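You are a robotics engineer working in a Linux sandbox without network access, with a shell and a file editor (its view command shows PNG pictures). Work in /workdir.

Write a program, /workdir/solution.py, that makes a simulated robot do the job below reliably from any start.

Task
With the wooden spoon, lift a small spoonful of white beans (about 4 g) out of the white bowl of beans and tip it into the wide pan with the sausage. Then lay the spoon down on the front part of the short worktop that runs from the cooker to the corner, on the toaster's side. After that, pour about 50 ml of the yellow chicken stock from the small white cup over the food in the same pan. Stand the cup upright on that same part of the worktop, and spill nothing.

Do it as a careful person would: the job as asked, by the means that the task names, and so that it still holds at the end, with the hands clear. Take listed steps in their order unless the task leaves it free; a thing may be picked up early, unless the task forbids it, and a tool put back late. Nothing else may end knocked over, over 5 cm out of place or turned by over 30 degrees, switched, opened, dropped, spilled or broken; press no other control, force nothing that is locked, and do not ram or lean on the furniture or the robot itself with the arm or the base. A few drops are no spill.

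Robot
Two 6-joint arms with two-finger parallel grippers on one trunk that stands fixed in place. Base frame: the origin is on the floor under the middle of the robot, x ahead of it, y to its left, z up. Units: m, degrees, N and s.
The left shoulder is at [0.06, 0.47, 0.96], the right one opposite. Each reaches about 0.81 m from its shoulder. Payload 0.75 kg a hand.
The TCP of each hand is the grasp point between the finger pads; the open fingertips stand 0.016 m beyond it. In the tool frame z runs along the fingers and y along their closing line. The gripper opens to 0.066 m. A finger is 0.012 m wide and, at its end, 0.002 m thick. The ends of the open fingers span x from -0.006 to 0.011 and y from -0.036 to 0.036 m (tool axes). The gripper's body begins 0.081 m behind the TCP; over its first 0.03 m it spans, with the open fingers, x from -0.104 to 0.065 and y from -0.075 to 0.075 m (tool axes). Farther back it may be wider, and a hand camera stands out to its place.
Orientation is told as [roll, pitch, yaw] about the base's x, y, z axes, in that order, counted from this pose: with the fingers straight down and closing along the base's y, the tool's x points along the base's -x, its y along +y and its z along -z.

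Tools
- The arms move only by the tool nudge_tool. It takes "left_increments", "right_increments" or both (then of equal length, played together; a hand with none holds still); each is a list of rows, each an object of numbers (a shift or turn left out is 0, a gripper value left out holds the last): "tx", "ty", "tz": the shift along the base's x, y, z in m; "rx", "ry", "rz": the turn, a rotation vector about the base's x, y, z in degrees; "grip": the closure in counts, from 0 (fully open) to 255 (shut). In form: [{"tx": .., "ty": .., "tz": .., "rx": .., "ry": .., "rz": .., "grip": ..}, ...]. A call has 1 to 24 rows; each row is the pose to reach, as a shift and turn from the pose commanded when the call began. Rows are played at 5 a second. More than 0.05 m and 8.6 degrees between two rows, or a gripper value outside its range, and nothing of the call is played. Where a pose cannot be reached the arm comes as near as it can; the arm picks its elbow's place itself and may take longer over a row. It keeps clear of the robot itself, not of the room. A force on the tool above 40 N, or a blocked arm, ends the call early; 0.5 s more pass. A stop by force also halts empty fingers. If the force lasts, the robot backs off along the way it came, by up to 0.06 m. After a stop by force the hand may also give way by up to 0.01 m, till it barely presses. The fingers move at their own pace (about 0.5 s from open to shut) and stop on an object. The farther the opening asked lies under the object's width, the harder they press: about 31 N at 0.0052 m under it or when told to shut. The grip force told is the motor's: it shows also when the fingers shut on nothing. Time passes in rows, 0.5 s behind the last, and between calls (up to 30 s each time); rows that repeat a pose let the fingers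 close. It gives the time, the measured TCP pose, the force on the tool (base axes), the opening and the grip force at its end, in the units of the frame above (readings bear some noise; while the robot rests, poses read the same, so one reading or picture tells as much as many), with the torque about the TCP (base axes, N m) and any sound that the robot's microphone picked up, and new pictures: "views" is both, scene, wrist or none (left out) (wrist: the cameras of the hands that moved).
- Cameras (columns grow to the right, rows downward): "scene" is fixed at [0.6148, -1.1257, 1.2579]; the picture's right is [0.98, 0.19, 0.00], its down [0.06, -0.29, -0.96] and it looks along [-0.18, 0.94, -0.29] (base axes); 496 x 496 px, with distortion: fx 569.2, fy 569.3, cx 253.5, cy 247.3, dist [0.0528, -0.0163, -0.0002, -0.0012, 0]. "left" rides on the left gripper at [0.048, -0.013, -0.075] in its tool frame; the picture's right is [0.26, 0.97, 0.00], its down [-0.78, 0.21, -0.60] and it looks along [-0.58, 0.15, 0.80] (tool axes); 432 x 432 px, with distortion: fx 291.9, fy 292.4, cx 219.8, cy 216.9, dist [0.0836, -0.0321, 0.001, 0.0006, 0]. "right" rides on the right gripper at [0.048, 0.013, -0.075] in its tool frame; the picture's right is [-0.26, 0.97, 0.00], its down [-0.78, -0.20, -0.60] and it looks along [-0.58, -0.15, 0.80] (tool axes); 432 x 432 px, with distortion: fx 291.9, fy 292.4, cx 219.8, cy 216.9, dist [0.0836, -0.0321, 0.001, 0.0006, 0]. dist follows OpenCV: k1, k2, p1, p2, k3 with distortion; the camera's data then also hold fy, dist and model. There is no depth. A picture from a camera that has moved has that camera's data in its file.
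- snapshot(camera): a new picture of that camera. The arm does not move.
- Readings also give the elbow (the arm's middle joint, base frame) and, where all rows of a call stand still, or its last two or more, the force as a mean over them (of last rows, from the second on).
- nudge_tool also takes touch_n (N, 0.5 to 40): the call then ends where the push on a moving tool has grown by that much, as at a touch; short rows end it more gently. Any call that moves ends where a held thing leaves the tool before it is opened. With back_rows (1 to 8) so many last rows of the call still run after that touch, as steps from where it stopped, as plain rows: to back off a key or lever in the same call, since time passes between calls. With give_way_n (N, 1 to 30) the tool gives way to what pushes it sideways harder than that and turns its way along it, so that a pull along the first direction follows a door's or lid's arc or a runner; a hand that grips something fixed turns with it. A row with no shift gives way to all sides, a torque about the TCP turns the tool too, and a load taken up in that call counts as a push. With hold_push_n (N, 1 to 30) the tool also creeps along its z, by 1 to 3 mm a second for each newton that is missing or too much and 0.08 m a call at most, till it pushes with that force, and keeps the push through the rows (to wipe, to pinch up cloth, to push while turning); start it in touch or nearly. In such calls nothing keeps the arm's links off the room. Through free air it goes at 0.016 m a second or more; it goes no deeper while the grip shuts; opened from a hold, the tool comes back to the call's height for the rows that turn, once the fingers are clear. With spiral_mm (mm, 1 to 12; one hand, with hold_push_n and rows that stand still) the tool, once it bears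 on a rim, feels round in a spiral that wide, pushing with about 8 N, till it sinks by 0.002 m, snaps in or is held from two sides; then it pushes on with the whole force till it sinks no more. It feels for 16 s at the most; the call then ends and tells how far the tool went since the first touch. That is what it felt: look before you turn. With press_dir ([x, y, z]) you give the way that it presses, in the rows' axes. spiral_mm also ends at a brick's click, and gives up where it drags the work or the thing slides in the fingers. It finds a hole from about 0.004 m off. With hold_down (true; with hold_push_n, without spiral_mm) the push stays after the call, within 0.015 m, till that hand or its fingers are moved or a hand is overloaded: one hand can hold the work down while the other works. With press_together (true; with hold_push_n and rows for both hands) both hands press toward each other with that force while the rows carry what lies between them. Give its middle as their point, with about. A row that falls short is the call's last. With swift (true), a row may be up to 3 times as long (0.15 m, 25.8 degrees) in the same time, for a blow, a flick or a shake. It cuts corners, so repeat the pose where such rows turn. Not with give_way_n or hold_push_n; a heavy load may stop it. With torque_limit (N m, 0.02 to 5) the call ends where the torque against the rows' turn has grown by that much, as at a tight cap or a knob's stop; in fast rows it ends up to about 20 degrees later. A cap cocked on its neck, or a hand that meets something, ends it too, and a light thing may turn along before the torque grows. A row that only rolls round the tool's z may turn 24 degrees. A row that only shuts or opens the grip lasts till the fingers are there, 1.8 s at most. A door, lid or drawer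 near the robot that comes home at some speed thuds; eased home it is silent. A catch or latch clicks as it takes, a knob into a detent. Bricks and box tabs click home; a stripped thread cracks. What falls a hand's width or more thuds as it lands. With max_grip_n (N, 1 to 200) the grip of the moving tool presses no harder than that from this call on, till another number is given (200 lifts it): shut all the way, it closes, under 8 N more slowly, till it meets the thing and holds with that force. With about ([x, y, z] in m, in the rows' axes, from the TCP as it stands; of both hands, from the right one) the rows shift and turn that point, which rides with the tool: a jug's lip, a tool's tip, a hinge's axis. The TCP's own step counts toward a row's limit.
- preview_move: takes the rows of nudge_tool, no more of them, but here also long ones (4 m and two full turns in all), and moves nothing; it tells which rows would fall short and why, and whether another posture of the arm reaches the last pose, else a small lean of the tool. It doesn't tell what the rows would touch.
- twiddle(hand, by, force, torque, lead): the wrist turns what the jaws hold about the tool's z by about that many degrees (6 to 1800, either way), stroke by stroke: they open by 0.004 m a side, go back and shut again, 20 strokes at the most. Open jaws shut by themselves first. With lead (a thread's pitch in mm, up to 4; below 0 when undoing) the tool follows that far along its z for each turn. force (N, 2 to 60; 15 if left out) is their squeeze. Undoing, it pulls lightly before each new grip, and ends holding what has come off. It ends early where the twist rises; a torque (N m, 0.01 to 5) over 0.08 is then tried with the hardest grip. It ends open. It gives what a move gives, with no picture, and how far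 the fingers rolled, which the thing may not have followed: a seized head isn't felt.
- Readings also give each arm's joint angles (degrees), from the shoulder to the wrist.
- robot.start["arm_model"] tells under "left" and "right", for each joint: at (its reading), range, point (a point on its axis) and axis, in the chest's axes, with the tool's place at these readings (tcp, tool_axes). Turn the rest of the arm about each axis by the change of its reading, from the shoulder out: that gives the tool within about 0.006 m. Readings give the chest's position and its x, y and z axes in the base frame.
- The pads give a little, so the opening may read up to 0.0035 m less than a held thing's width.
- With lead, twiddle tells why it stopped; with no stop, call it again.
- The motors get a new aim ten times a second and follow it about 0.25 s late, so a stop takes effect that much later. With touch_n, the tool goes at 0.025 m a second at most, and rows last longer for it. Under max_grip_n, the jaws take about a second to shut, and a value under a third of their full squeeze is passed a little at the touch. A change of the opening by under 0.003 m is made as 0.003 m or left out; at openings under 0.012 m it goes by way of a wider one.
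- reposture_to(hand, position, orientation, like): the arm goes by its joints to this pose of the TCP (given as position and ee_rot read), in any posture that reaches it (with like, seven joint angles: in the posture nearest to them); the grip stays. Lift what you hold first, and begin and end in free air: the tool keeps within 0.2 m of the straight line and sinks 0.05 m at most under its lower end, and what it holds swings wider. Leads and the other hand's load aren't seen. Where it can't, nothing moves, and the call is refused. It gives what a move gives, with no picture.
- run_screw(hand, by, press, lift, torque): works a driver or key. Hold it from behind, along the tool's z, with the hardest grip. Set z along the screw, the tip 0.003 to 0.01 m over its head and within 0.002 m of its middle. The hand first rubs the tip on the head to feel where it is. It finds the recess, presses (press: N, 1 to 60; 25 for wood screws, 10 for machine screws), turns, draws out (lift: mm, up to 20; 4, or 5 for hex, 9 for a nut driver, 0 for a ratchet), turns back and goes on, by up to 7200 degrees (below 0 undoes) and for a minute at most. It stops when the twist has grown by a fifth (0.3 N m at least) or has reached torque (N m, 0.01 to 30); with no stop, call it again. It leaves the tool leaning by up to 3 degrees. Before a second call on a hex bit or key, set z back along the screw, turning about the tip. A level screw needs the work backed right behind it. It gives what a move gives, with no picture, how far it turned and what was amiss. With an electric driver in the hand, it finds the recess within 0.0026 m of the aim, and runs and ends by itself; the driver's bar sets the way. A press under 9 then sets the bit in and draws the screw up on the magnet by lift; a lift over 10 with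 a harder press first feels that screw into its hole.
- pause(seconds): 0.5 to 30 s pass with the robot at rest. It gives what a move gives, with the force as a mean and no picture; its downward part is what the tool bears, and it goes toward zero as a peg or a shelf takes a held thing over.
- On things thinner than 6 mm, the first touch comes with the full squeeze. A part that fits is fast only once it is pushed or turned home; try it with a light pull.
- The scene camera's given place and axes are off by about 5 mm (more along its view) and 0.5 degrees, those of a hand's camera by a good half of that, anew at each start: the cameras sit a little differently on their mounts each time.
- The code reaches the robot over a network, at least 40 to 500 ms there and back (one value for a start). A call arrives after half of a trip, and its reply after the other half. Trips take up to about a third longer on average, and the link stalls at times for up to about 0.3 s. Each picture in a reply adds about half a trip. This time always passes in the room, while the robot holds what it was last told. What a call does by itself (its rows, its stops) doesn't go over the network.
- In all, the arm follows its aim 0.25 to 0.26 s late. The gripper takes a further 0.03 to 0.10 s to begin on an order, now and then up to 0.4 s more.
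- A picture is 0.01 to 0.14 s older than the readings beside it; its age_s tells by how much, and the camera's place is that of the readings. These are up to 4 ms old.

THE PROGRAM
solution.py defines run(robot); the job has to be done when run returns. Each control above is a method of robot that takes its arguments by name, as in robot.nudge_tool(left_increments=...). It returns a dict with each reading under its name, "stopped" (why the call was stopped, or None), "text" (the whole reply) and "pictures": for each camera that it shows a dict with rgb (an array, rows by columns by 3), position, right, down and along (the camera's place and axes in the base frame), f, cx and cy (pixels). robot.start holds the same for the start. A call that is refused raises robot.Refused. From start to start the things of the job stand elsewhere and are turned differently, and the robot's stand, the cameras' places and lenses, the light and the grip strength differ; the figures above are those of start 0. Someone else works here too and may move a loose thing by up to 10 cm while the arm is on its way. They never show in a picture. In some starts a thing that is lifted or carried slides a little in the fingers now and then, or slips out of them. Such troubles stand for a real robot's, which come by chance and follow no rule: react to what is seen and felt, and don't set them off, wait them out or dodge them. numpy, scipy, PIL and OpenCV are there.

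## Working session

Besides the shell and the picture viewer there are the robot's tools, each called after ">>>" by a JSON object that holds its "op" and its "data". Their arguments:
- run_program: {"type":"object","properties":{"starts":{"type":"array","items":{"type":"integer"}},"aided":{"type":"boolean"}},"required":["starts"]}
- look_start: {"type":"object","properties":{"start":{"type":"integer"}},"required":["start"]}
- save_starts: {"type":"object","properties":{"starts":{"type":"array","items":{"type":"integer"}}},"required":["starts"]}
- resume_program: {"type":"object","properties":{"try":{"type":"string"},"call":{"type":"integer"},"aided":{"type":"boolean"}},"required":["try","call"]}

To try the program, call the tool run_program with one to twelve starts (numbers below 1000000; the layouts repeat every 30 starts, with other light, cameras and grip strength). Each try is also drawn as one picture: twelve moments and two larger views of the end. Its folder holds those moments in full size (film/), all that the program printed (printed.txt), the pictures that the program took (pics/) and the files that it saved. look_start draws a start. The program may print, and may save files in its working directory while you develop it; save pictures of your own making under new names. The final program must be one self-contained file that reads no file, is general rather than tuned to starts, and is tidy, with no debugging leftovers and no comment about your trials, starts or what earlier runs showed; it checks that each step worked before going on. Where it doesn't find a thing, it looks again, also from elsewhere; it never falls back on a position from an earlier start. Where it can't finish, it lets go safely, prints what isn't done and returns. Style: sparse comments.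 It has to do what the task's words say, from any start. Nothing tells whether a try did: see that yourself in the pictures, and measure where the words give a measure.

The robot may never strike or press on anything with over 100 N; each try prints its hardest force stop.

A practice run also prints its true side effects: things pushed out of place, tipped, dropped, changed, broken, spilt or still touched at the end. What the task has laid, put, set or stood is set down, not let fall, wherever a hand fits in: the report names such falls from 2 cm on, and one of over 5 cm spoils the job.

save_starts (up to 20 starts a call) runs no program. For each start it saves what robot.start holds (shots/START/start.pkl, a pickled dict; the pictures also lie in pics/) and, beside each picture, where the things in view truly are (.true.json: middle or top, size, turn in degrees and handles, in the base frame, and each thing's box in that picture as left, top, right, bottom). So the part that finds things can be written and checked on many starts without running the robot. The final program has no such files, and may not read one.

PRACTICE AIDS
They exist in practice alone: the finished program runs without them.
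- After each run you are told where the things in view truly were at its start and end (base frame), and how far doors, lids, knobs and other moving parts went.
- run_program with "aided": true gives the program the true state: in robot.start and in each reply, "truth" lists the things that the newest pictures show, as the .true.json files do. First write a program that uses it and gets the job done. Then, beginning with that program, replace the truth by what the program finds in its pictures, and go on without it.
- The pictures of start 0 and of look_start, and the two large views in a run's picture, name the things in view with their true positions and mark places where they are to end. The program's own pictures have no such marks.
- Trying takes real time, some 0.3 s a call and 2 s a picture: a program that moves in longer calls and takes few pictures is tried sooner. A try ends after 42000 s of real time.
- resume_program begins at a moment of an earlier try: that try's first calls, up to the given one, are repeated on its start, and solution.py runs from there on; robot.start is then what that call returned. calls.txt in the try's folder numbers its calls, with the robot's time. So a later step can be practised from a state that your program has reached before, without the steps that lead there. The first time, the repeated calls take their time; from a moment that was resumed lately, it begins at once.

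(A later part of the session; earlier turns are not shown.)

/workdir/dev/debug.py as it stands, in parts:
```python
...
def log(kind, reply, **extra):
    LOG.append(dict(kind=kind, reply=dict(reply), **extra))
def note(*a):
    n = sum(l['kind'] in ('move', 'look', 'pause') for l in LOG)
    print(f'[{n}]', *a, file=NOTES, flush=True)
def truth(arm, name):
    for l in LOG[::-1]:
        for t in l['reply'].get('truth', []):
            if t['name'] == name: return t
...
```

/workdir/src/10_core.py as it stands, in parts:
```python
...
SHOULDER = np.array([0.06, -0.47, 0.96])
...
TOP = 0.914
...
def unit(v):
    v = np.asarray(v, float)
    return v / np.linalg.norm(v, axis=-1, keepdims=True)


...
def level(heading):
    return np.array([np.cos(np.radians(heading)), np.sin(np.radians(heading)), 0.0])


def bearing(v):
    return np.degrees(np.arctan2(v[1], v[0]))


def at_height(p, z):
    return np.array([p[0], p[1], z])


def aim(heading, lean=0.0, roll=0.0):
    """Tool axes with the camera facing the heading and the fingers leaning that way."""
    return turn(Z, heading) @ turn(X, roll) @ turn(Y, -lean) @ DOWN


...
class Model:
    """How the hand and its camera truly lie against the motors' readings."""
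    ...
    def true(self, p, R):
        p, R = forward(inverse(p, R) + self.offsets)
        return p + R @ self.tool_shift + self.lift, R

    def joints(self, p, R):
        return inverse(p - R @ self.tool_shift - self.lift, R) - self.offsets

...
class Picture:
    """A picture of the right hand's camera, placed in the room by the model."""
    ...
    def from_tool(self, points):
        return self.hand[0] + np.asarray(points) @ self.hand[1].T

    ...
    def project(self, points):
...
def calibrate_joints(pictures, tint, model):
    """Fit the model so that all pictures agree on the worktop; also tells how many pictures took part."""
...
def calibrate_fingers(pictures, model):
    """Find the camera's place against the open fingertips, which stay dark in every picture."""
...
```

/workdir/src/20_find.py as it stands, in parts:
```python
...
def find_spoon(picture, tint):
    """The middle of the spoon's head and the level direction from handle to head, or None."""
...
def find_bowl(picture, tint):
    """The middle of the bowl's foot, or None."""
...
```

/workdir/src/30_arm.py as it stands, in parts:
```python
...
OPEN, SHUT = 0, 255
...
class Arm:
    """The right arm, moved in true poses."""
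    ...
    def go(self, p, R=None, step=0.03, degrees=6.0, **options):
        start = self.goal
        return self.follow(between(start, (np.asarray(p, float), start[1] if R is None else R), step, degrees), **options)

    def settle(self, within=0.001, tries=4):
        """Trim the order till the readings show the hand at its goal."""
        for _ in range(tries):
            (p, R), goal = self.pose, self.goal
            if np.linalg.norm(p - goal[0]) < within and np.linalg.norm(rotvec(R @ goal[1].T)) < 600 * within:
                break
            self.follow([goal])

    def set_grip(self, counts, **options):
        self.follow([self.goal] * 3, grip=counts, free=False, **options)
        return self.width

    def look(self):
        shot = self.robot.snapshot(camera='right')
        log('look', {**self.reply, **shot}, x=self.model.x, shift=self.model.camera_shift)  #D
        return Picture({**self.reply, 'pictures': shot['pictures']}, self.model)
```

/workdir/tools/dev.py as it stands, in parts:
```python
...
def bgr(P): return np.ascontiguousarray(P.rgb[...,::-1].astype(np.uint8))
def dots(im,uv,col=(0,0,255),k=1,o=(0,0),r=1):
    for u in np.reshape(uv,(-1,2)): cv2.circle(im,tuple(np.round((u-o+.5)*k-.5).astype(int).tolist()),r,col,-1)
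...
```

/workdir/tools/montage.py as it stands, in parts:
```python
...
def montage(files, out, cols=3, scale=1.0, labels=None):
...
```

```bash
cd /workdir && cat src/20_find.py src/30_arm.py dev/debug.py dev/e4.py tools/dev.py tools/montage.py
```

```text
# ---------------------------------------------------------------- finding things

SPOON_LENGTH, HEAD_LENGTH, HEAD_WIDTH = 0.326, 0.074, 0.052
HANDLE_HEIGHT, HEAD_HEIGHT = 0.007, 0.011
CUP_RADIUS, CUP_HEIGHT = 0.0248, 0.072
BOWL_RADIUS, BOWL_HEIGHT = 0.073, 0.072
CUP_SHAPE = ((CUP_RADIUS, 0.071), (0.024, 0.008), (0.021, 0.001))
BOWL_SHAPE = ((BOWL_RADIUS, 0.071), (0.070, 0.052), (0.064, 0.034), (0.052, 0.016))

COUNTER = Grid(0.2, 0.76, -0.8, -0.04, 0.001)
HOB = Grid(0.25, 0.85, -0.2, 0.4, 0.003)


def wood(picture, tint):
    light, red, yellow = picture.colours(tint)
    return (light > 30) & (red > 0.1) & (red < 0.42) & (yellow > 0.06) & (yellow < 0.65)


def stock(picture, tint):
    light, red, yellow = picture.colours(tint)
    return (light > 35) & (yellow > 0.6) & (yellow > 2.8 * red)


def find_spoon(picture, tint):
    """The middle of the spoon's head and the level direction from handle to head, or None."""
    mask = picture.sample(wood(picture, tint), COUNTER.points(TOP + HANDLE_HEIGHT)) > 0.5
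    for blob in blobs(mask, 3000)[:4]:
        head = blobs(grow(shrink(blob, 27), 27), 2300)
        if not head or head[0].sum() > 4000:
            continue
        handle = cells(blob & ~grow(head[0], 15))
        if len(handle) < 600:
            continue
        *way, x, y = cv2.fitLine(handle.astype(np.float32), cv2.DIST_HUBER, 0, 0.01, 0.01).ravel()
        straight = np.abs((handle - [x, y]) @ [way[1], -way[0]]) < 10
        anchor, way = COUNTER.place([x, y], TOP + HANDLE_HEIGHT), np.r_[way, 0.0]
        middle = COUNTER.place(cells(head[0]).mean(0), TOP + HANDLE_HEIGHT)
        middle = picture.on_plane(picture.project(middle), TOP + HEAD_HEIGHT)[0]
        way *= np.sign((middle - anchor) @ way)
        if straight.sum() > 600 and abs((middle - anchor) @ np.cross(Z, way)) < 0.008:
            return at_height(anchor + way * ((middle - anchor) @ way), TOP + HEAD_HEIGHT), way
    return None


def silhouette(picture, foot, shape):
    """The points that outline an upright round thing, counted from its foot, and points just ahead of them."""
    on = np.vstack([ring(Z * h, r) for r, h in shape])
    hull = on[cv2.convexHull(picture.project(foot + on).astype(np.float32), returnPoints=False)[::-1, 0]]
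    hull = np.vstack([hull, hull[:1]])
    run = np.r_[0, np.cumsum(np.linalg.norm(np.diff(picture.project(foot + hull), axis=0), axis=1))]
    along = np.linspace(0, run[-1], 90, endpoint=False)
    return [np.stack([np.interp(along + d, run, c) for c in hull.T], 1) for d in (0, 0.5)]


def fit_china(picture, guess, shape, search):
    """Where a white round thing stands near the guess, and the share of its outline that was seen."""
    image = np.log(cv2.GaussianBlur(picture.rgb[..., 2], (0, 0), 0.7) + 10)
    lit = shrink(picture.rgb.mean(2) > 0.3 * np.percentile(picture.rgb.mean(2), 90), 3)
    foot = at_height(guess, TOP)
    on, ahead = silhouette(picture, foot, shape)
    way = unit(picture.project(foot + ahead) - picture.project(foot + on) + 1e-9)
    inward = 1.5 * np.stack([way[:, 1], -way[:, 0]], 1)
    places = Grid(-search, search, -search, search, 0.0015).points(0).reshape(-1, 1, 3) + foot
    pixels = picture.project(places + on)
    inside, outside = (cv2.remap(image, (pixels + s * inward).astype(np.float32), None, cv2.INTER_LINEAR,
                                 borderMode=cv2.BORDER_REPLICATE) for s in (1, -1))
    foot = places[np.clip(inside - outside, -0.1, 0.3).mean(1).argmax(), 0]
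    on, ahead = silhouette(picture, foot, shape)

    def outline(xy):
        return picture.project(at_height(xy, TOP) + on), picture.project(at_height(xy, TOP) + ahead)

    xy, good = fit_outline(image, outline, foot[:2], np.full(2, 0.01), (4, 3), 0.04, lit)
    return at_height(xy, TOP), good.mean()


def find_cup(picture, tint):
    """The middle of the cup's foot, or None."""
    mask = picture.sample(stock(picture, tint), COUNTER.points(TOP + 0.05)) > 0.5
    fits = [fit_china(picture, COUNTER.place(cells(blob).mean(0), TOP), CUP_SHAPE, 0.03)
            for blob in blobs(shrink(mask, 5), 60)[:3]]
    foot, seen = max(fits, key=lambda fit: fit[1], default=(None, 0))
    return foot if seen > 0.5 else None


def find_bowl(picture, tint):
    """The middle of the bowl's foot, or None."""
    light, red, yellow = picture.colours(tint, 1.5)
    points = COUNTER.points(TOP + BOWL_HEIGHT - 0.01)[::3, ::3]
    bright = light > 0.55 * np.percentile(light, 95)
    china = picture.sample(bright & (yellow < -0.07), points)
    beans = picture.sample(bright & (yellow > 0.04) & (yellow < 0.35) & (red > -0.02) & (red < 0.12), points)
    radius = 0.003 * np.hypot(*np.mgrid[-26:27, -26:27])
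    wall, middle = ((radius > 0.06) & (radius < 0.075)).astype(np.float32), (radius < 0.035).astype(np.float32)
    score = (cv2.filter2D(china, -1, wall / wall.sum(), borderType=cv2.BORDER_CONSTANT)
             * (0.3 + cv2.filter2D(beans, -1, middle / middle.sum(), borderType=cv2.BORDER_CONSTANT)))
    foot, seen = fit_china(picture, points.reshape(-1, 3)[score.argmax()], BOWL_SHAPE, 0.03)
    return foot if seen > 0.45 and score.max() > 0.15 else None


def find_food(picture, tint):
    """The middle of the sausage in the pan, or None."""
    light, red, yellow = picture.colours(tint, 1.0)
    meat = (light > 45) & (red > 0.13) & (red < 0.55) & (yellow < 0.2)
    mask = picture.sample(meat, HOB.points(TOP + 0.03)) > 0.5
    for blob in blobs(shrink(grow(mask, 9), 13), 1500)[:1]:
        (x, y), radius = cv2.minEnclosingCircle(cells(blob).astype(np.float32))
        if 0.09 < radius * HOB.step < 0.16:
            return HOB.place([x, y], TOP + 0.03)
    return None


# ---------------------------------------------------------------- moving

OPEN, SHUT = 0, 255
FRICTION = np.array([0.15, 0.85, 0.45, 0.2, 0.2, 0.1])


def between(a, b, step=0.03, degrees=6.0):
    """Poses on the straight way from a to b, without a."""
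    shift, w = b[0] - a[0], rotvec(b[1] @ a[1].T)
    n = int(np.ceil(max(1, np.linalg.norm(shift) / step, np.linalg.norm(w) / degrees)))
    return [(a[0] + shift * k / n, spin(w * k / n) @ a[1]) for k in range(1, n + 1)]


class Arm:
    """The right arm, moved in true poses."""

    def __init__(self, robot):
        self.robot, self.reply, self.model = robot, robot.start, Model()
        self.order = read_pose(self.reply)
        self.aimed = inverse(*self.order)
        self.lead, self.trim = np.zeros(6), np.zeros(6)

    @property
    def pose(self):
        return self.model.true(*read_pose(self.reply))

    @property
    def goal(self):
        return self.model.true(*forward(self.aimed))

    @property
    def width(self):
        return self.reply['right_width']

    def follow(self, poses, grip=None, free=True, **options):
        """Play the poses as rows; False if the robot stopped on the way."""
        if not all(self.model.reaches(*pose) for pose in poses):
            raise Trouble('a pose is out of reach')
        orders, last = [], self.order
        for pose in poses:
            q = self.model.joints(*pose)
            self.lead = np.clip(self.lead + 2 * (q - self.aimed), -FRICTION, FRICTION)
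            self.aimed = q
            orders += between(last, forward(q + self.lead + self.trim), 0.048, 8.4)
            last = orders[-1]
        for first in range(0, len(orders), 24):
            part = orders[first:first + 24]
            rows = [dict(zip(('tx', 'ty', 'tz', 'rx', 'ry', 'rz'),
                             np.r_[p - self.order[0], rotvec(R @ self.order[1].T)].tolist())) for p, R in part]
            if grip is not None:
                rows[0]['grip'] = grip
            self.reply = self.robot.nudge_tool(right_increments=rows, **options)
            self.order = part[-1]
            log('move', self.reply, aimed=self.aimed, order=self.order, x=self.model.x, shift=self.model.camera_shift)  #D
            if self.reply['stopped'] or 'out of reach' in self.reply['text']:
                note('stopped:', self.reply['stopped'], [s for s in self.reply['text'].split('\n') if 'reach' in s])  #D
                self.order = read_pose(self.reply)
                self.aimed = inverse(*self.order)
                self.lead, self.trim = np.zeros(6), np.zeros(6)
                return False
        if free:
            self.trim = np.clip(self.trim + 0.7 * (self.aimed - inverse(*read_pose(self.reply))), -3, 3)
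        note('   err', np.round((self.pose[0] - self.goal[0]) * 1000, 1), np.round(rotvec(self.pose[1] @ self.goal[1].T), 1), self.reply['right_wrist_force'], self.width)  #D
        return True

    def go(self, p, R=None, step=0.03, degrees=6.0, **options):
        start = self.goal
        return self.follow(between(start, (np.asarray(p, float), start[1] if R is None else R), step, degrees), **options)

    def settle(self, within=0.001, tries=4):
        """Trim the order till the readings show the hand at its goal."""
        for _ in range(tries):
            (p, R), goal = self.pose, self.goal
            if np.linalg.norm(p - goal[0]) < within and np.linalg.norm(rotvec(R @ goal[1].T)) < 600 * within:
                break
            self.follow([goal])

    def set_grip(self, counts, **options):
        self.follow([self.goal] * 3, grip=counts, free=False, **options)
        return self.width

    def look(self):
        shot = self.robot.snapshot(camera='right')
        log('look', {**self.reply, **shot}, x=self.model.x, shift=self.model.camera_shift)  #D
        return Picture({**self.reply, 'pictures': shot['pictures']}, self.model)
import pickle, traceback
LOG, NOTES = [], open('notes.txt', 'w')
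np.set_printoptions(suppress=True, linewidth=200, precision=4)
def log(kind, reply, **extra):
    LOG.append(dict(kind=kind, reply=dict(reply), **extra))
def note(*a):
    n = sum(l['kind'] in ('move', 'look', 'pause') for l in LOG)
    print(f'[{n}]', *a, file=NOTES, flush=True)
def truth(arm, name):
    for l in LOG[::-1]:
        for t in l['reply'].get('truth', []):
            if t['name'] == name: return t
def debugged(f):
    def run(robot):
        log('start', robot.start)
        try: f(robot)
        except Exception: note(traceback.format_exc()); print(traceback.format_exc()[-300:])
        finally: pickle.dump(LOG, open('log.pkl', 'wb'))
    return run
VIEWS = [([0.33, -0.36, 1.15], aim(0, -8)), ([0.33, -0.27, 1.10], aim(-40, 0)), ([0.36, -0.2, 1.10], aim(-70, 10)), ([0.38, -0.33, 1.12], aim(-30, -15)),
         ([0.28, -0.42, 1.07], aim(15, 10)), ([0.33, -0.55, 1.10], aim(65, 0, 10))]
def survey(arm):
    pics = [Picture(arm.reply, arm.model)]
    tint = pics[0].tint()
    for p, R in VIEWS:
        arm.go(p, R, 0.04, 8); pics.append(arm.look())
    arm.model = calibrate_fingers(pics, arm.model)
    arm.model, n = calibrate_joints(pics, tint, arm.model)
    note('model', n, arm.model.x)
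    return pics, tint
def rel(arm, tag):
    t = truth(arm, 'wooden spoon'); p, R = arm.pose
    note('SPOON', tag, arm.reply['clock'], 'w', arm.width, arm.reply['right_finger_force'], 'dz', round((t['centre'][2] - p[2]) * 1000, 1), 'tilt', t['tilt'], t['foot_top_z'], round(p[2], 4))
def run(robot):
    arm = Arm(robot)
    pics, tint = survey(arm)
    head, way = [s for s in (find_spoon(P, tint) for P in pics) if s][0]
    R = aim(bearing(way), 0)
    arm.go(head - way * 0.11 + Z * 0.14, R, 0.04, 8, grip=100); arm.go(head - way * 0.11 + Z * 0.05, R)
    head, way = find_spoon(arm.look(), tint) or (head, way)
    R = aim(bearing(way), 0)
    g = at_height(head - way * 0.11, TOP + 0.016)
    arm.go(g + Z * 0.02, R); arm.go(g + Z * 0.008); arm.go(g + Z * 0.004); arm.go(g); arm.go(g - Z * 0.002, free=False); arm.go(g - Z * 0.004, free=False); rel(arm, 'down')
    arm.set_grip(SHUT); rel(arm, 'grip'); arm.look()
    for dz in (0.01, 0.03, 0.06, 0.12):
        arm.go(g + Z * dz, step=0.015); rel(arm, 'lift')
    for k in range(4):
        arm.go(g + [0, -0.05, 0.12]); rel(arm, 'move'); arm.go(g + [0, 0.03, 0.1]); rel(arm, 'move')
    arm.look()
    arm.go(g + Z * 0.02); arm.go(g + Z * 0.004); arm.set_grip(100); arm.go(g + Z * 0.1)
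import sys,pickle,time,glob,json,os
sys.path.insert(0,'/workdir/tools')
for f in sorted(glob.glob('/workdir/src/*.py')): exec(compile(open(f).read(),f,'exec'))
from montage import montage
np.set_printoptions(suppress=True,linewidth=200,precision=2)
def bgr(P): return np.ascontiguousarray(P.rgb[...,::-1].astype(np.uint8))
def dots(im,uv,col=(0,0,255),k=1,o=(0,0),r=1):
    for u in np.reshape(uv,(-1,2)): cv2.circle(im,tuple(np.round((u-o+.5)*k-.5).astype(int).tolist()),r,col,-1)
note=print
import sys, numpy as np, cv2
def montage(files, out, cols=3, scale=1.0, labels=None):
    ims=[]
    for i,f in enumerate(files):
        im=cv2.imread(f) if isinstance(f,str) else f.copy()
        im=cv2.resize(im,None,fx=scale,fy=scale,interpolation=cv2.INTER_CUBIC if scale>1 else cv2.INTER_AREA)
        lab=labels[i] if labels else (f[-30:] if isinstance(f,str) else str(i))
        cv2.putText(im,lab,(3,14),0,0.45,(0,255,255),1)
        ims.append(im)
    h=max(i.shape[0] for i in ims); w=max(i.shape[1] for i in ims)
    rows=(len(ims)+cols-1)//cols
    M=np.zeros((rows*h,cols*w,3),np.uint8)
    for k,im in enumerate(ims):
        r,c=divmod(k,cols); M[r*h:r*h+im.shape[0],c*w:c*w+im.shape[1]]=im
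    cv2.imwrite(out,M)
if __name__=='__main__':
    montage(sys.argv[4:],sys.argv[1],int(sys.argv[2]),float(sys.argv[3]))
```

```bash
cd /workdir && ls runs runs/007* | head -60; cat runs/007_start7/notes.txt 2>/dev/null | grep -v err | head -50; cat start0/pics/000_right.json; cat shots/0/pics/*right*.true.json | head -150
```

```text
runs:
002_start1
004_start0
005_start16
005_start22
005_start3
005_start9
006_start3
007_start0
007_start15
007_start3
007_start33
007_start7

runs/007_start0:
calls.txt
film
film.png
log.pkl
notes.txt
pics
printed.txt
solution.py

runs/007_start15:
calls.txt
film
film.png
log.pkl
notes.txt
pics
printed.txt
solution.py

runs/007_start3:
calls.txt
film
film.png
log.pkl
notes.txt
pics
printed.txt
solution.py

runs/007_start33:
calls.txt
film
film.png
log.pkl
notes.txt
pics
printed.txt
solution.py

runs/007_start7:
calls.txt
film
film.png
log.pkl
notes.txt
[12] fingers [-0.9  1.1  0.4] 0.8666666666666667
[12] model 7 [-0.3473  0.2572 -1.5492  1.5232 -1.5777  0.0284  0.1696 -0.0018 -0.0007 -0.0016 -0.0019]
[21] SPOON down 26.6 w 0.0389 0.1 dz -10.7 tilt 0 [0.912, 0.928] 0.9307
[22] SPOON grip 28.1 w 0.0093 33.3 dz -10.8 tilt 4 [0.911, 0.93] 0.9308
[24] SPOON lift 29.4 w 0.0092 33.5 dz -10.6 tilt 3 [0.919, 0.938] 0.9396
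[25] SPOON lift 30.6 w 0.0092 32.8 dz -10.8 tilt 3 [0.94, 0.959] 0.9598
[26] SPOON lift 31.7 w 0.0092 32.9 dz -10.8 tilt 3 [0.97, 0.988] 0.9898
[27] SPOON lift 33.3 w 0.0092 32.7 dz -11.1 tilt 3 [1.031, 1.048] 1.0501
[28] SPOON move 34.4 w 0.0092 33.4 dz -10.4 tilt 3 [1.033, 1.05] 1.0524
[29] SPOON move 35.7 w 0.0092 32.8 dz -11.1 tilt 3 [1.008, 1.027] 1.0281
[30] SPOON move 37.0 w 0.0092 33.0 dz -13.4 tilt 3 [1.023, 1.05] 1.0504
[31] SPOON move 38.3 w 0.0092 33.1 dz -13.6 tilt 3 [1.003, 1.029] 1.0296
[32] SPOON move 39.6 w 0.0092 33.5 dz -14.2 tilt 3 [1.024, 1.049] 1.0502
[33] SPOON move 40.9 w 0.0092 33.1 dz -13.6 tilt 3 [1.003, 1.028] 1.0296
[34] SPOON move 42.2 w 0.0092 33.5 dz -16.2 tilt 6 [1.012, 1.056] 1.0502
[35] SPOON move 43.5 w 0.0092 32.9 dz -17.0 tilt 6 [0.992, 1.035] 1.03
{"position": [0.2353, -0.2939, 1.2658], "right": [0.2539, 0.9672, -0.007], "down": [0.779, -0.2001, 0.5942], "along": [0.5733, -0.1563, -0.8043], "f": 291.9, "cx": 219.8, "cy": 216.9, "fy": 292.4, "dist": [0.0836, -0.0321, 0.001, 0.0006, 0], "model": "radial", "age_s": 0.027}{"time_s": 0.0, "things": [{"name": "wooden spoon", "centre": [0.402, -0.352, 0.92], "size": [0.326, 0.052, 0.014], "yaw": 93.0, "tilt": 0, "foot_top_z": [0.913, 0.928], "handles": [[0.406, -0.43, 0.92]], "box": [96, 116, 343, 189]}, {"name": "bean bowl", "centre": [0.532, -0.484, 0.95], "size": [0.148, 0.144, 0.073], "yaw": 83.0, "tilt": 0, "foot_top_z": [0.914, 0.987], "box": [113, 226, 192, 310]}, {"name": "saute pan", "centre": [0.455, 0.054, 0.967], "size": [0.62, 0.317, 0.098], "yaw": -154.0, "tilt": 0, "foot_top_z": [0.918, 1.016], "handles": [[0.271, -0.036, 1.006]]}, {"name": "short worktop", "top": [0.52, -0.39, 0.914], "size": [0.48, 0.3], "yaw": -90.0}, {"name": "small white cup", "centre": [0.509, -0.331,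 0.95], "size": [0.05, 0.049, 0.072], "yaw": -128.0, "tilt": 0, "foot_top_z": [0.914, 0.986], "box": [224, 208, 261, 265]}, {"name": "phone", "centre": [0.425, 0.695, 0.918], "size": [0.066, 0.136, 0.008], "yaw": -72.0, "tilt": 0, "foot_top_z": [0.914, 0.922]}]}
```

View /workdir/start0/pics/000_scene.png

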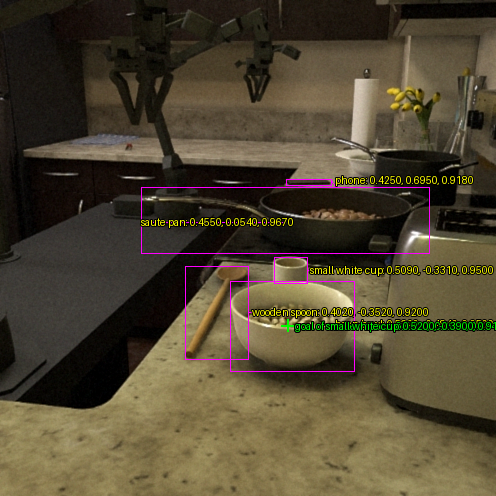

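View /workdir/start0/pics/000_right.png

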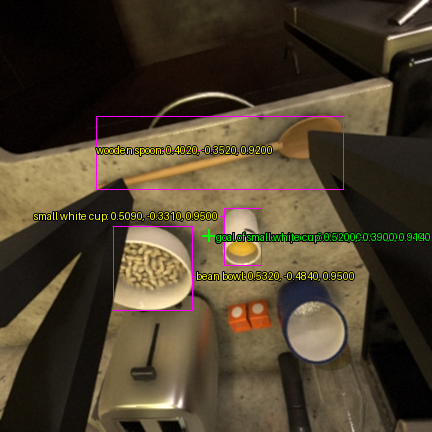

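```bash
cd /workdir && cat > view/t1.py <<'E'
exec(open('/workdir/tools/dev.py').read())
L=pickle.load(open('runs/007_start0/log.pkl','rb'))
looks=[l for l in L if l['kind']=='look']
l=looks[-1]; P=Picture(l['reply'],Model(l['x'],l['shift']))
ims=[];labs=[]
for lever in (0.10,0.14,0.18):
    im=cv2.resize(bgr(P),None,fx=1,fy=1)
    for lean,col in ((0,(0,0,255)),(20,(0,255,0)),(40,(255,0,0)),(60,(0,255,255)),(75,(255,0,255))):
        a=np.array([-np.cos(np.radians(lean)),0,np.sin(np.radians(lean))])
        t=np.linspace(0,2*np.pi,60)
        pts=np.array([0.004,0,0.0])+a*(lever+0.037*np.cos(t))[:,None]+np.outer(0.026*np.sin(t),Y)
        dots(im,P.project(P.from_tool(pts)),col)
    ims.append(im);labs.append(str(lever))
montage(ims,'view/a.png',3,1.2,labs)
E
python3 view/t1.py; grep SPOON runs/006_start3/notes.txt runs/007_start3/notes.txt | cut -c1-140
```

```text
runs/007_start3/notes.txt:[21] SPOON down 27.4 w 0.0411 2.8 dz -10.9 tilt 0 [0.913, 0.928] 0.9309
runs/007_start3/notes.txt:[22] SPOON grip 29.0 w 0.0092 30.3 dz -9.7 tilt 1 [0.912, 0.929] 0.9307
runs/007_start3/notes.txt:[24] SPOON lift 30.4 w 0.0092 29.8 dz -10.6 tilt 1 [0.92, 0.935] 0.9386
runs/007_start3/notes.txt:[25] SPOON lift 31.6 w 0.0092 29.8 dz -10.7 tilt 1 [0.941, 0.957] 0.9597
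runs/007_start3/notes.txt:[26] SPOON lift 32.8 w 0.0092 30.5 dz -10.6 tilt 1 [0.97, 0.986] 0.9886
runs/007_start3/notes.txt:[27] SPOON lift 34.5 w 0.0092 29.7 dz -10.6 tilt 1 [1.032, 1.048] 1.0506
runs/007_start3/notes.txt:[28] SPOON move 35.7 w 0.0092 30.1 dz -9.8 tilt 1 [1.032, 1.047] 1.0498
runs/007_start3/notes.txt:[29] SPOON move 37.2 w 0.0092 29.8 dz -12.2 tilt 3 [1.002, 1.032] 1.0292
runs/007_start3/notes.txt:[30] SPOON move 38.6 w 0.0092 30.2 dz -12.0 tilt 3 [1.022, 1.051] 1.048
runs/007_start3/notes.txt:[31] SPOON move 40.1 w 0.0092 29.9 dz -11.8 tilt 3 [1.004, 1.033] 1.0308
runs/007_start3/notes.txt:[32] SPOON move 41.4 w 0.0092 29.5 dz -12.0 tilt 3 [1.023, 1.053] 1.05
runs/007_start3/notes.txt:[33] SPOON move 42.8 w 0.0092 30.3 dz -12.5 tilt 3 [1.005, 1.035] 1.0325
runs/007_start3/notes.txt:[34] SPOON move 44.2 w 0.0092 29.9 dz -12.1 tilt 3 [1.023, 1.053] 1.0501
runs/007_start3/notes.txt:[35] SPOON move 45.5 w 0.0092 29.6 dz -12.0 tilt 3 [1.003, 1.033] 1.03
```

View /workdir/view/a.png

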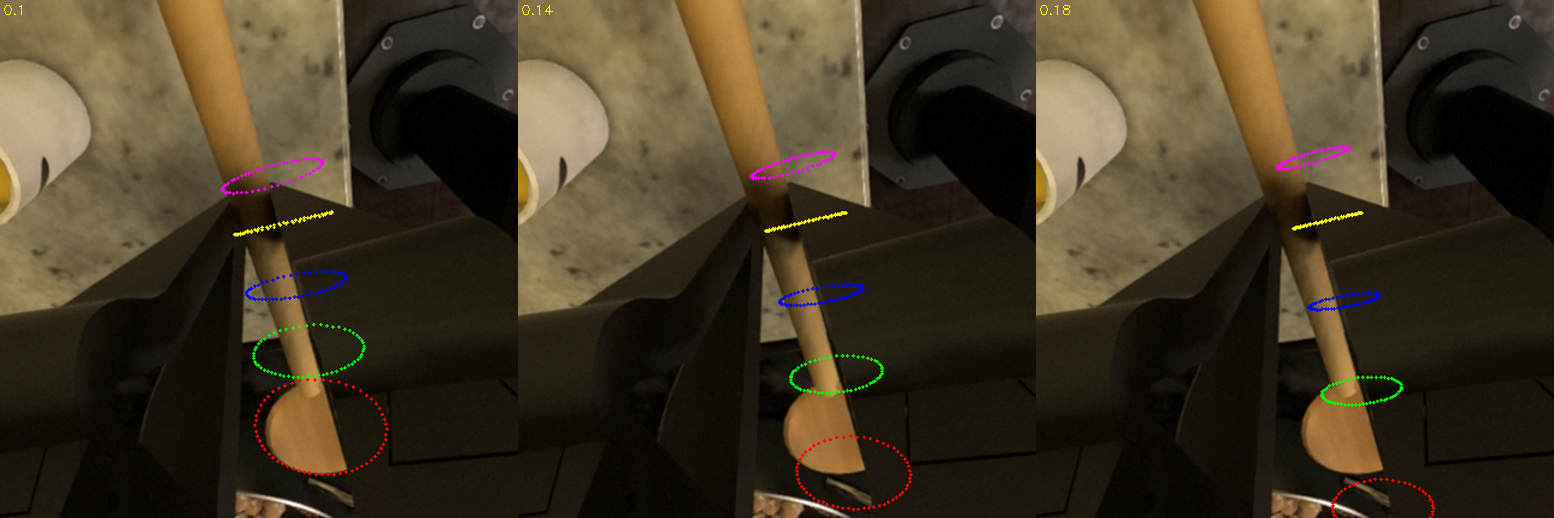

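```bash
cd /workdir && cat > dev/common.py <<'E'
VIEWS = [([0.33, -0.36, 1.15], aim(0, -8)), ([0.33, -0.27, 1.10], aim(-40, 0)), ([0.36, -0.2, 1.10], aim(-70, 10)), ([0.38, -0.33, 1.12], aim(-30, -15)),
         ([0.28, -0.42, 1.07], aim(15, 10)), ([0.33, -0.55, 1.10], aim(65, 0, 10))]
def survey(arm):
    pics = [Picture(arm.reply, arm.model)]
    tint = pics[0].tint()
    for p, R in VIEWS:
        arm.go(p, R, 0.04, 8); pics.append(arm.look())
    arm.model = calibrate_fingers(pics, arm.model)
    arm.model, n = calibrate_joints(pics, tint, arm.model)
    note('model', n, arm.model.x)
    return pics, tint
def rel(arm, tag, name='wooden spoon'):
    t = truth(arm, name); p, R = arm.pose
    if t: note('TRUE', tag, arm.reply['clock'], 'w', arm.width, arm.reply['right_wrist_force'], 'dz', round((t['centre'][2] - p[2]) * 1000, 1), 'tilt', t['tilt'], t['foot_top_z'], t['centre'], round(p[2], 4))
EYE = np.array([0.05, 0.013, -0.073])
def gaze(target, R, dist, off=22):
    d = unit(np.array([-np.tan(np.radians(off)), -0.1, 1]))
    return target - R @ (EYE + d * dist), R
def first(f, pics, tint):
    for P in pics:
        r = f(P, tint)
        if r is not None: return r
E
cat > dev/e5.py <<'E'
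def run(robot):
    arm = Arm(robot)
    pics, tint = survey(arm)
    head, way = first(find_spoon, pics, tint)
    bowl = first(find_bowl, pics, tint)
    for h, l in ((30, -5), (0, -15)):
        arm.go(*gaze(bowl + Z * 0.05, aim(h, l), 0.22), 0.04, 8); P = arm.look()
        b = find_bowl(P, tint); note('bowl', b); bowl = bowl if b is None else b
    R = aim(bearing(way), 0)
    lever = 0.105
    arm.go(head - way * lever + Z * 0.14, R, 0.04, 8, grip=100); arm.go(head - way * lever + Z * 0.05, R)
    head, way = find_spoon(arm.look(), tint) or (head, way)
    R = aim(bearing(way), 0)
    g = at_height(head - way * lever, TOP + 0.016)
    arm.go(g + Z * 0.02, R); arm.go(g + Z * 0.008); arm.go(g + Z * 0.003); arm.go(g - Z * 0.001, free=False)
    arm.set_grip(SHUT); rel(arm, 'grip')
    p, R = arm.pose
    off = R.T @ (head - p)
    note('off', off)
    arm.go(g + Z * 0.12); arm.look()
    psi = 90 * np.sign(way[1])
    d = level(psi)
    def pose(u, z, tilt, roll=0):
        R = aim(psi, -tilt, roll)
        return at_height(bowl + d * u, z) - R @ off, R
    # seat deeper on the rim
    g = at_height(bowl + d * 0.02, 0.987 + 0.016)
    arm.go(g + Z * 0.04, aim(psi)); arm.go(g + Z * 0.008); arm.go(g + Z * 0.001); rel(arm, 'rim'); arm.look()
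    arm.set_grip(205); rel(arm, 'open'); arm.look()
    arm.go(g - Z * 0.012); arm.settle(); rel(arm, 'low'); arm.look()
    arm.set_grip(SHUT); rel(arm, 'regrip'); arm.look()
    off[2] -= 0.011
    arm.go(g + Z * 0.04); rel(arm, 'up'); arm.look()
    zb = 0.958
    arm.go(*pose(0, 1.04, 0)); arm.go(*pose(-0.035, 1.03, 50)); arm.go(*pose(-0.035, zb + 0.035, 50)); arm.look()
    for u, z, t in ((-0.02, zb + 0.012, 48), (0.0, zb + 0.003, 40), (0.012, zb - 0.002, 32), (0.015, zb + 0.008, 22), (0.015, zb + 0.025, 10), (0.01, zb + 0.05, 0)):
        arm.go(*pose(u, z, t), step=0.006, degrees=3, free=False); rel(arm, f'scoop {u} {z} {t}'); arm.look()
    arm.go(*pose(0.01, zb + 0.08, 0), step=0.01); arm.look()
    # onto the worktop
    spot = np.array([head[0] + 0.01, -0.4, 1.04])
    arm.go(spot - aim(psi) @ off, step=0.015); arm.go(at_height(spot, 0.945) - aim(psi) @ off, step=0.015); arm.look()
    for roll in (-20, -40, -60, -80):
        R = aim(psi, -15, roll)
        arm.go(at_height(spot, 0.948 + 0.0002 * abs(roll)) - R @ off, R, degrees=4); arm.look()
    arm.go(spot - aim(psi) @ off, aim(psi))
    arm.go(*gaze(at_height(spot, TOP), aim(psi), 0.22, 5)); arm.look()
E
sed -i 's#\[ -n "$1" \] \&\& cat "$1"#[ -n "$1" ] \&\& cat "$@"#' build.sh && ./build.sh dev/common.py dev/e5.py && cat build.sh
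```

```text
#!/bin/bash
# build.sh [experiment.py] -> solution.py with debug hooks;  build.sh final -> stripped
cd /workdir
if [ "$1" = final ]; then cat src/*.py | grep -v '#D$' > solution.py
else { cat src/*.py; cat dev/debug.py; [ -n "$1" ] && cat "$@"; echo 'run = debugged(run)'; } > solution.py; fi
python3 -m py_compile solution.py
```

>>> {"op": "run_program", "data": {"starts": [0], "aided": true}}

```text
start 0: the program ran to its end; ended at 20 s after 14 calls; force stops 0; side effects: none; picture: runs/008_start0/film.png
truly, at the start (base frame, m): wooden spoon middle [0.402, -0.352, 0.92], turned 93.0 degrees; bean bowl middle [0.532, -0.484, 0.95], turned 83.0 degrees; saute pan middle [0.455, 0.054, 0.967], turned -154.0 degrees; short worktop top [0.52, -0.39, 0.914], turned -90.0 degrees; small white cup middle [0.509, -0.331, 0.95], turned -128.0 degrees; phone middle [0.425, 0.695, 0.918], turned -72.0 degrees
truly, at the end (base frame, m): wooden spoon middle [0.402, -0.352, 0.92], turned 93.0 degrees; bean bowl middle [0.532, -0.484, 0.95], turned 83.0 degrees; saute pan middle [0.455, 0.054, 0.967], turned -154.0 degrees; small white cup middle [0.509, -0.331, 0.95], turned -128.0 degrees; toaster browning dial middle [0.633, -0.527, 0.952], turned to 100.0 degrees (shut 0.0, open 250.0); toaster cancel button middle [0.645, -0.468, 0.952], slid to -0.0 (shut 0.0, open 0.002); toaster lever middle [0.746, -0.512, 1.04], slid to -0.0 (shut 0.0, open 0.076); toaster middle [0.777, -0.517, 1.009], turned -98.0 degrees; cube pepper shaker middle [0.73, -0.372, 0.933], turned -81.0 degrees; cube salt shaker middle [0.726, -0.333, 0.933], turned -86.0 degrees; salt pig middle [0.701, -0.249, 0.973], turned -108.0 degrees; phone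 middle [0.425, 0.695, 0.918], turned -72.0 degrees
truly, parts that move: toaster cancel button slides from 0 (shut) to 2 (open) mm: -0 at the start, -0 to -0 on the way, -0 at the end; toaster browning dial turns from 0 (shut) to 250 (open) degrees: 100 at the start, 100 to 100 on the way, 100 at the end; gadget drawer slides from 0 (shut) to 380 (open) mm: 0 at the start, 0 to 0 on the way, 0 at the end; toaster lever slides from 0 (shut) to 76 (open) mm: -0 at the start, -0 to -0 on the way, -0 at the end
1] if R is None else R), step, degrees), **options)
           ~~~~~~~~~~~^^^^^^^^^^^^^^^^^^^^^^^^^^^^^^^^^^^^^^^^^^^^^^^^^^^^^^^^^^^^^^^^^^^^^^^^^^^^^^^^^^^^^^^^^^^^^^^^
  File "solution.py", line 493, in follow
    raise Trouble('a pose is out of reach')
<run_path>.Trouble: a pose is out of reach
```

```bash
cd /workdir && cat > view/t2.py <<'E'
exec(open('/workdir/tools/dev.py').read()); exec(open('dev/common.py').read())
np.set_printoptions(precision=0)
M=Model()
for bowl in ([0.48,-0.34,TOP],[0.48,-0.55,TOP],[0.58,-0.45,TOP]):
    bowl=np.array(bowl); print(bowl*1000)
    for h,l,r in ((0,-15,0),(0,-5,0),(0,5,0),(45,-10,0),(90,-15,0),(-90,-15,0),(90,-10,10),(90,-10,-10)):
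        p,R=gaze(bowl+Z*0.05,aim(h,l,r),0.22); print(' gaze',h,l,r,p*1000,M.joints(p,R))
    for psi in (90,-90,45,-45,135,-135,180):
        off=np.array([-0.105,0,0]); R=aim(psi,-50); p=at_height(bowl-0.035*level(psi),1.0)-R@off
        R0=aim(psi,0); p0=at_height(bowl,1.04)-R0@off
        print(' scoop',psi,M.joints(p,R),M.joints(p0,R0))
E
python3 view/t2.py
```

```text
[ 480. -340.  914.]
 gaze 0 -15 0 [ 483. -333. 1098.] [ 16.  34.  33.   5. 127.  19.]
 gaze 0 -5 0 [ 459. -333. 1096.] [ 18.  17.  60.   2. 108.  19.]
 gaze 0 5 0 [ 437. -333. 1091.] [21.  5. 78. -2. 92. 21.]
 gaze 45 -10 0 [ 468. -341. 1098.] [ 20.  23.  52.  -5. 115. -27.]
 gaze 90 -15 0 [ 473. -337. 1098.] [ 24.  20.  56. -14. 109. -70.]
 gaze -90 -15 0 [ 487. -343. 1098.] [ 10.  16.  63.  15.  98. 103.]
 gaze 90 -10 10 [ 496. -349. 1097.] [ 18.  35.  32.  -8. 125. -76.]
 gaze 90 -10 -10 [ 450. -349. 1094.] [ 24.   6.  77. -13.  92. -66.]
 scoop 90 [ 23.  20.  73. -47. 106. -73.] [  3.  12.  78.   0.  90. -87.]
 scoop -90 [11. 14. 82. 50. 78. 93.] [ 29.  26.  58.   0.  97. 119.]
 scoop 45 [ 20.  26.  63. -27. 135. -37.] [  9.  -2.  96.   0.  86. -36.]
 scoop -45 [ 12.  21.  70.  44. 114.  66.] [31.  8. 84.  0. 88. 76.]
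 scoop 135 [ 23.  12.  84. -49.  70. -99.] [   6.   30.   51.    0.  100. -129.]
 scoop -135 [ 14.   7.  90.  36.  43. 131.] [ 22.  46.  21.   0. 113. 157.]
 scoop 180 [  19.    7.   91.  -25.   36. -146.] [  14.   51.   11.    0.  117. -166.]
[ 480. -550.  914.]
 gaze 0 -15 0 [ 483. -543. 1098.] [ -9.  28.  43.  -3. 124. -10.]
 gaze 0 -5 0 [ 459. -543. 1096.] [-10.  14.  65.  -1. 106. -10.]
 gaze 0 5 0 [ 437. -543. 1091.] [-11.   2.  82.   1.  91. -11.]
 gaze 45 -10 0 [ 468. -551. 1098.] [ -7.  17.  61.  -8. 108. -55.]
 gaze 90 -15 0 [ 473. -547. 1098.] [ -4.  11.  69. -15.  98. -96.]
 gaze -90 -15 0 [ 487. -553. 1098.] [-17.  19.  58.  15. 107.  76.]
 gaze 90 -10 10 [ 496. -559. 1097.] [  -7.   26.   47.  -12.  115. -102.]
 gaze 90 -10 -10 [ 450. -559. 1094.] [ -9.   0.  84.  -8.  84. -98.]
 scoop 90 [ -4.  12.  84. -50.  83. -88.] [ -24.   20.   66.    0.   94. -114.]
 scoop -90 [-17.  16.  78.  48. 100.  75.] [ 3. 12. 78.  0. 90. 93.]
 scoop 45 [ -6.  20.  73. -42. 117. -60.] [-24.   4.  89.   0.  87. -69.]
 scoop -45 [-14.  23.  68.  31. 130.  42.] [-1. -3. 97.  0. 86. 44.]
 scoop 135 [  -7.    6.   93.  -41.   47. -122.] [ -17.   37.   39.    0.  105. -152.]
 scoop -135 [-17.   9.  89.  49.  64. 103.] [ -1.  29.  52.   0.  99. 134.]
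 scoop 180 [-12.   4.  95.  17.  33. 157.] [ -9.  43.  27.   0. 110. 171.]
[ 580. -450.  914.]
 gaze 0 -15 0 [ 583. -443. 1098.] [  3.  49.  11.   1. 135.   3.]
 gaze 0 -5 0 [ 559. -443. 1096.] [  3.  46.  11.   0. 128.   3.]
 gaze 0 5 0 [ 537. -443. 1091.] [  3.  22.  53.  -0. 100.   3.]
 gaze 45 -10 0 [ 568. -451. 1098.] [  5.  47.  11.  -8. 129. -45.]
 gaze 90 -15 0 [ 573. -447. 1098.] [  8.  46.  11. -18. 123. -92.]
 gaze -90 -15 0 [ 587. -453. 1098.] [ -4.  47.  11.  18. 122.  96.]
 gaze 90 -10 10 [ 596. -459. 1097.] [  5.  49.  11. -12. 130. -93.]
 gaze 90 -10 -10 [ 550. -459. 1094.] [  6.  22.  55. -11.  95. -85.]
 scoop 90 [  8.  37.  44. -51. 101. -92.] [ -9.  41.  31.   0. 108. -99.]
 scoop -90 [-3. 36. 47. 50. 98. 94.] [ 14.  46.  21.   0. 113. 104.]
 scoop 45 [  6.  55.  11. -55. 143. -76.] [ -7.  18.  70.   0.  92. -52.]
 scoop -45 [ -2.  55.  11.  56. 140.  80.] [12. 19. 67.  0. 93. 57.]
 scoop 135 [   7.   26.   62.  -43.   63. -118.] [  -5.   54.   11.    0.  115. -140.]
 scoop -135 [ -2.  26.  63.  41.  59. 122.] [  9.  54.  11.   0. 115. 144.]
 scoop 180 [   2.   22.   69.   -3.   39. -176.] [   2.   55.   11.    0.  114. -178.]
```

```bash
cd /workdir && cat > view/t3.py <<'E'
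exec(open('/workdir/tools/dev.py').read())
for s in range(30):
    T={}
    for f in glob.glob(f'shots/{s}/pics/*.true.json'):
        for t in json.load(open(f))['things']: T[t['name']]=t
    out=f'{s:2d} '
    def rb(p): v=np.array(p[:2])-SHOULDER[:2]; return f'({p[0]:.3f},{p[1]:.3f}) r{np.hypot(*v):.3f} '
    if 'saute pan' in T:
        t=T['saute pan']; c=np.array(t['centre'])-0.15*level(t['yaw'])*0+0
        hd=np.array(t['handles'][0]); d=unit((hd-c)*[1,1,0]); c2=c-d*(t['size'][0]/2-t['size'][1]/2)
        out+='pan '+rb(c2)+f"yaw {t['yaw']:5.0f} {t['size'][0]:.2f} {t['size'][1]:.2f} "
    for n in ('bean bowl','small white cup','wooden spoon'):
        if n in T: out+=n[:5]+rb(T[n]['centre'])
    if 'wooden spoon' in T: out+=f"{T['wooden spoon']['yaw']:.0f} "
    if 'short worktop' in T: out+=str(T['short worktop']['top'][:2])
    print(out)
E
python3 view/t3.py
```

```text
 0 pan (0.591,0.121) r0.794 yaw  -154 0.62 0.32 bean (0.532,-0.484) r0.472 small(0.509,-0.331) r0.470 woode(0.402,-0.352) r0.362 93 [0.52, -0.39]
 1 pan (0.541,0.121) r0.762 yaw  -154 0.62 0.32 bean (0.483,-0.343) r0.442 small(0.470,-0.230) r0.475 woode(0.352,-0.352) r0.315 93 
 2 pan (0.541,0.121) r0.762 yaw  -154 0.62 0.32 bean (0.478,-0.553) r0.426 small(0.493,-0.280) r0.473 woode(0.352,-0.352) r0.315 93 [0.47, -0.39]
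 3 pan (0.541,0.121) r0.762 yaw  -154 0.62 0.32 bean (0.478,-0.440) r0.419 small(0.525,-0.265) r0.508 woode(0.352,-0.352) r0.315 93 [0.47, -0.39]
 4 pan (0.466,0.018) r0.635 yaw  -171 0.62 0.32 bean (0.478,-0.490) r0.418 small(0.499,-0.281) r0.478 woode(0.352,-0.402) r0.300 93 [0.47, -0.44]
 5 pan (0.540,0.121) r0.761 yaw  -154 0.62 0.32 bean (0.478,-0.511) r0.420 small(0.439,-0.333) r0.403 woode(0.352,-0.352) r0.315 93 [0.47, -0.39]
 6 pan (0.334,0.061) r0.598 yaw     6 0.62 0.32 bean (0.478,-0.440) r0.419 small(0.496,-0.229) r0.498 woode(0.352,-0.352) r0.315 93 [0.47, -0.39]
 7 pan (0.541,0.121) r0.762 yaw  -154 0.62 0.32 bean (0.480,-0.483) r0.420 small(0.503,-0.285) r0.480 woode(0.336,-0.402) r0.284 96 [0.47, -0.39]
 8 pan (0.518,0.064) r0.704 yaw  -180 0.62 0.32 bean (0.475,-0.406) r0.420 small(0.451,-0.250) r0.449 woode(0.352,-0.402) r0.300 93 [0.47, -0.44]
 9 pan (0.540,0.121) r0.761 yaw  -154 0.62 0.32 bean (0.479,-0.458) r0.419 small(0.448,-0.324) r0.415 woode(0.349,-0.423) r0.293 89 [0.47, -0.39]
10 pan (0.582,0.060) r0.744 yaw  -178 0.62 0.32 bean (0.578,-0.440) r0.519 small(0.596,-0.179) r0.610 woode(0.452,-0.352) r0.409 93 [0.57, -0.39]
11 pan (0.490,0.112) r0.724 yaw  -178 0.62 0.32 bean (0.478,-0.440) r0.419 small(0.453,-0.183) r0.487 woode(0.352,-0.352) r0.315 93 [0.47, -0.39]
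12 pan (0.541,0.121) r0.762 yaw  -154 0.62 0.32 bean (0.484,-0.482) r0.424 small(0.503,-0.286) r0.480 woode(0.352,-0.352) r0.315 93 [0.47, -0.39]
13 pan (0.541,0.121) r0.762 yaw  -154 0.62 0.32 bean (0.491,-0.474) r0.431 small(0.513,-0.301) r0.483 woode(0.352,-0.352) r0.315 93 [0.47, -0.39]
14 pan (0.540,0.071) r0.723 yaw  -154 0.62 0.32 bean (0.473,-0.486) r0.413 small(0.497,-0.352) r0.453 woode(0.352,-0.402) r0.300 93 [0.47, -0.44]
15 pan (0.630,0.038) r0.764 yaw  -176 0.62 0.32 bean (0.490,-0.455) r0.430 small(0.463,-0.288) r0.442 woode(0.350,-0.377) r0.305 -86 [0.47, -0.39]
16 pan (0.591,0.121) r0.794 yaw  -154 0.62 0.32 bean (0.544,-0.417) r0.487 small(0.559,-0.294) r0.529 woode(0.402,-0.352) r0.362 93 
17 pan (0.379,0.106) r0.658 yaw     0 0.62 0.32 bean (0.478,-0.440) r0.419 small(0.518,-0.324) r0.481 woode(0.352,-0.352) r0.315 93 
18 pan (0.540,0.121) r0.761 yaw  -154 0.62 0.32 bean (0.479,-0.433) r0.421 small(0.458,-0.288) r0.438 woode(0.345,-0.419) r0.290 94 [0.47, -0.39]
19 pan (0.569,0.096) r0.761 yaw   179 0.62 0.32 bean (0.531,-0.427) r0.473 small(0.526,-0.293) r0.498 woode(0.402,-0.352) r0.362 93 
20 pan (0.436,0.050) r0.642 yaw    -1 0.62 0.32 bean (0.532,-0.484) r0.472 small(0.506,-0.285) r0.483 woode(0.402,-0.352) r0.362 93 [0.52, -0.39]
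21 pan (0.341,0.050) r0.591 yaw     0 0.62 0.32 bean (0.478,-0.440) r0.419 small(0.474,-0.314) r0.442 woode(0.352,-0.352) r0.315 93 [0.47, -0.39]
22 pan (0.523,0.051) r0.697 yaw   178 0.62 0.32 bean (0.528,-0.440) r0.469 small(0.586,-0.278) r0.560 woode(0.395,-0.295) r0.378 -98 [0.52, -0.39]
23 pan (0.591,0.121) r0.794 yaw  -154 0.62 0.32 bean (0.530,-0.519) r0.473 small(0.535,-0.355) r0.489 woode(0.402,-0.352) r0.362 93 [0.52, -0.39]
24 pan (0.634,0.074) r0.791 yaw  -171 0.62 0.32 bean (0.488,-0.382) r0.437 small(0.450,-0.225) r0.461 woode(0.352,-0.352) r0.315 93 [0.47, -0.39]
25 pan (0.591,0.121) r0.794 yaw  -154 0.62 0.32 bean (0.539,-0.479) r0.479 small(0.485,-0.277) r0.467 woode(0.402,-0.352) r0.362 93 [0.52, -0.39]
26 pan (0.493,0.036) r0.667 yaw  -177 0.62 0.32 bean (0.478,-0.440) r0.419 small(0.478,-0.282) r0.458 woode(0.352,-0.352) r0.315 93 
27 pan (0.541,0.121) r0.762 yaw  -154 0.62 0.32 bean (0.482,-0.402) r0.427 small(0.482,-0.266) r0.469 woode(0.352,-0.352) r0.315 93 [0.47, -0.39]
28 pan (0.456,0.077) r0.675 yaw   175 0.62 0.32 bean (0.494,-0.445) r0.435 small(0.521,-0.274) r0.501 woode(0.353,-0.323) r0.328 -81 [0.47, -0.39]
29 pan (0.550,0.073) r0.731 yaw  -178 0.62 0.32 bean (0.528,-0.440) r0.469 small(0.524,-0.166) r0.555 woode(0.412,-0.369) r0.366 92 [0.52, -0.39]
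```

```bash
cd /workdir && sed -i 's/for h, l in ((30, -5), (0, -15)):/for h, l in ((30, 5), (80, -5)):/' dev/e5.py && ./build.sh dev/common.py dev/e5.py
```

```text
(no output)
```

>>> {"op": "run_program", "data": {"starts": [2], "aided": true}}

```text
start 2: the program ran to its end; ended at 98 s after 74 calls; force stops 0; side effects: spilled 9 ml or g; wooden spoon is still touched; something was spilt; picture: runs/009_start2/film.png
truly, at the start (base frame, m): wooden spoon middle [0.352, -0.352, 0.92], turned 93.0 degrees; bean bowl middle [0.478, -0.553, 0.95], turned -88.0 degrees; saute pan middle [0.405, 0.054, 0.967], turned -154.0 degrees; short worktop top [0.47, -0.39, 0.914], turned -90.0 degrees; small white cup middle [0.493, -0.28, 0.95], turned -60.0 degrees; phone middle [0.375, 0.695, 0.918], turned -72.0 degrees; toaster cancel button middle [0.595, -0.468, 0.952], slid to -0.0 (shut 0.0, open 0.002); saucepan middle [0.626, 0.52, 0.992], turned 142.0 degrees; salt pig middle [0.651, -0.249, 0.973], turned -108.0 degrees; toaster browning dial middle [0.583, -0.527, 0.952], turned to 100.0 degrees (shut 0.0, open 250.0)
truly, at the end (base frame, m): wooden spoon middle [0.343, -0.396, 1.06], turned 90.0 degrees; bean bowl middle [0.478, -0.553, 0.95], turned -88.0 degrees; saute pan middle [0.405, 0.054, 0.967], turned -154.0 degrees; short worktop top [0.47, -0.39, 0.914], turned -90.0 degrees; small white cup middle [0.493, -0.28, 0.95], turned -60.0 degrees; toaster cancel button middle [0.595, -0.468, 0.952], slid to -0.0 (shut 0.0, open 0.002); toaster browning dial middle [0.583, -0.527, 0.952], turned to 100.0 degrees (shut 0.0, open 250.0); gadget drawer middle [0.521, -0.368, 0.786], slid to 0.0 (shut 0.0, open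 0.38); salt pig middle [0.651, -0.249, 0.973], turned -108.0 degrees; cube salt shaker middle [0.676, -0.333, 0.933], turned -86.0 degrees; cube pepper shaker middle [0.68, -0.372, 0.933], turned -81.0 degrees; phone middle [0.375, 0.695, 0.918], turned -72.0 degrees; toaster lever middle [0.696, -0.512, 1.04], slid to -0.0 (shut 0.0, open 0.076); toaster middle [0.727, -0.517, 1.009], turned -98.0 degrees; saucepan middle [0.626, 0.52, 0.992], turned 142.0 degrees
truly, parts that move: toaster cancel button slides from 0 (shut) to 2 (open) mm: -0 at the start, -0 to -0 on the way, -0 at the end; toaster browning dial turns from 0 (shut) to 250 (open) degrees: 100 at the start, 100 to 100 on the way, 100 at the end; gadget drawer slides from 0 (shut) to 380 (open) mm: 0 at the start, 0 to 0 on the way, 0 at the end; toaster lever slides from 0 (shut) to 76 (open) mm: -0 at the start, -0 to -0 on the way, -0 at the end
```

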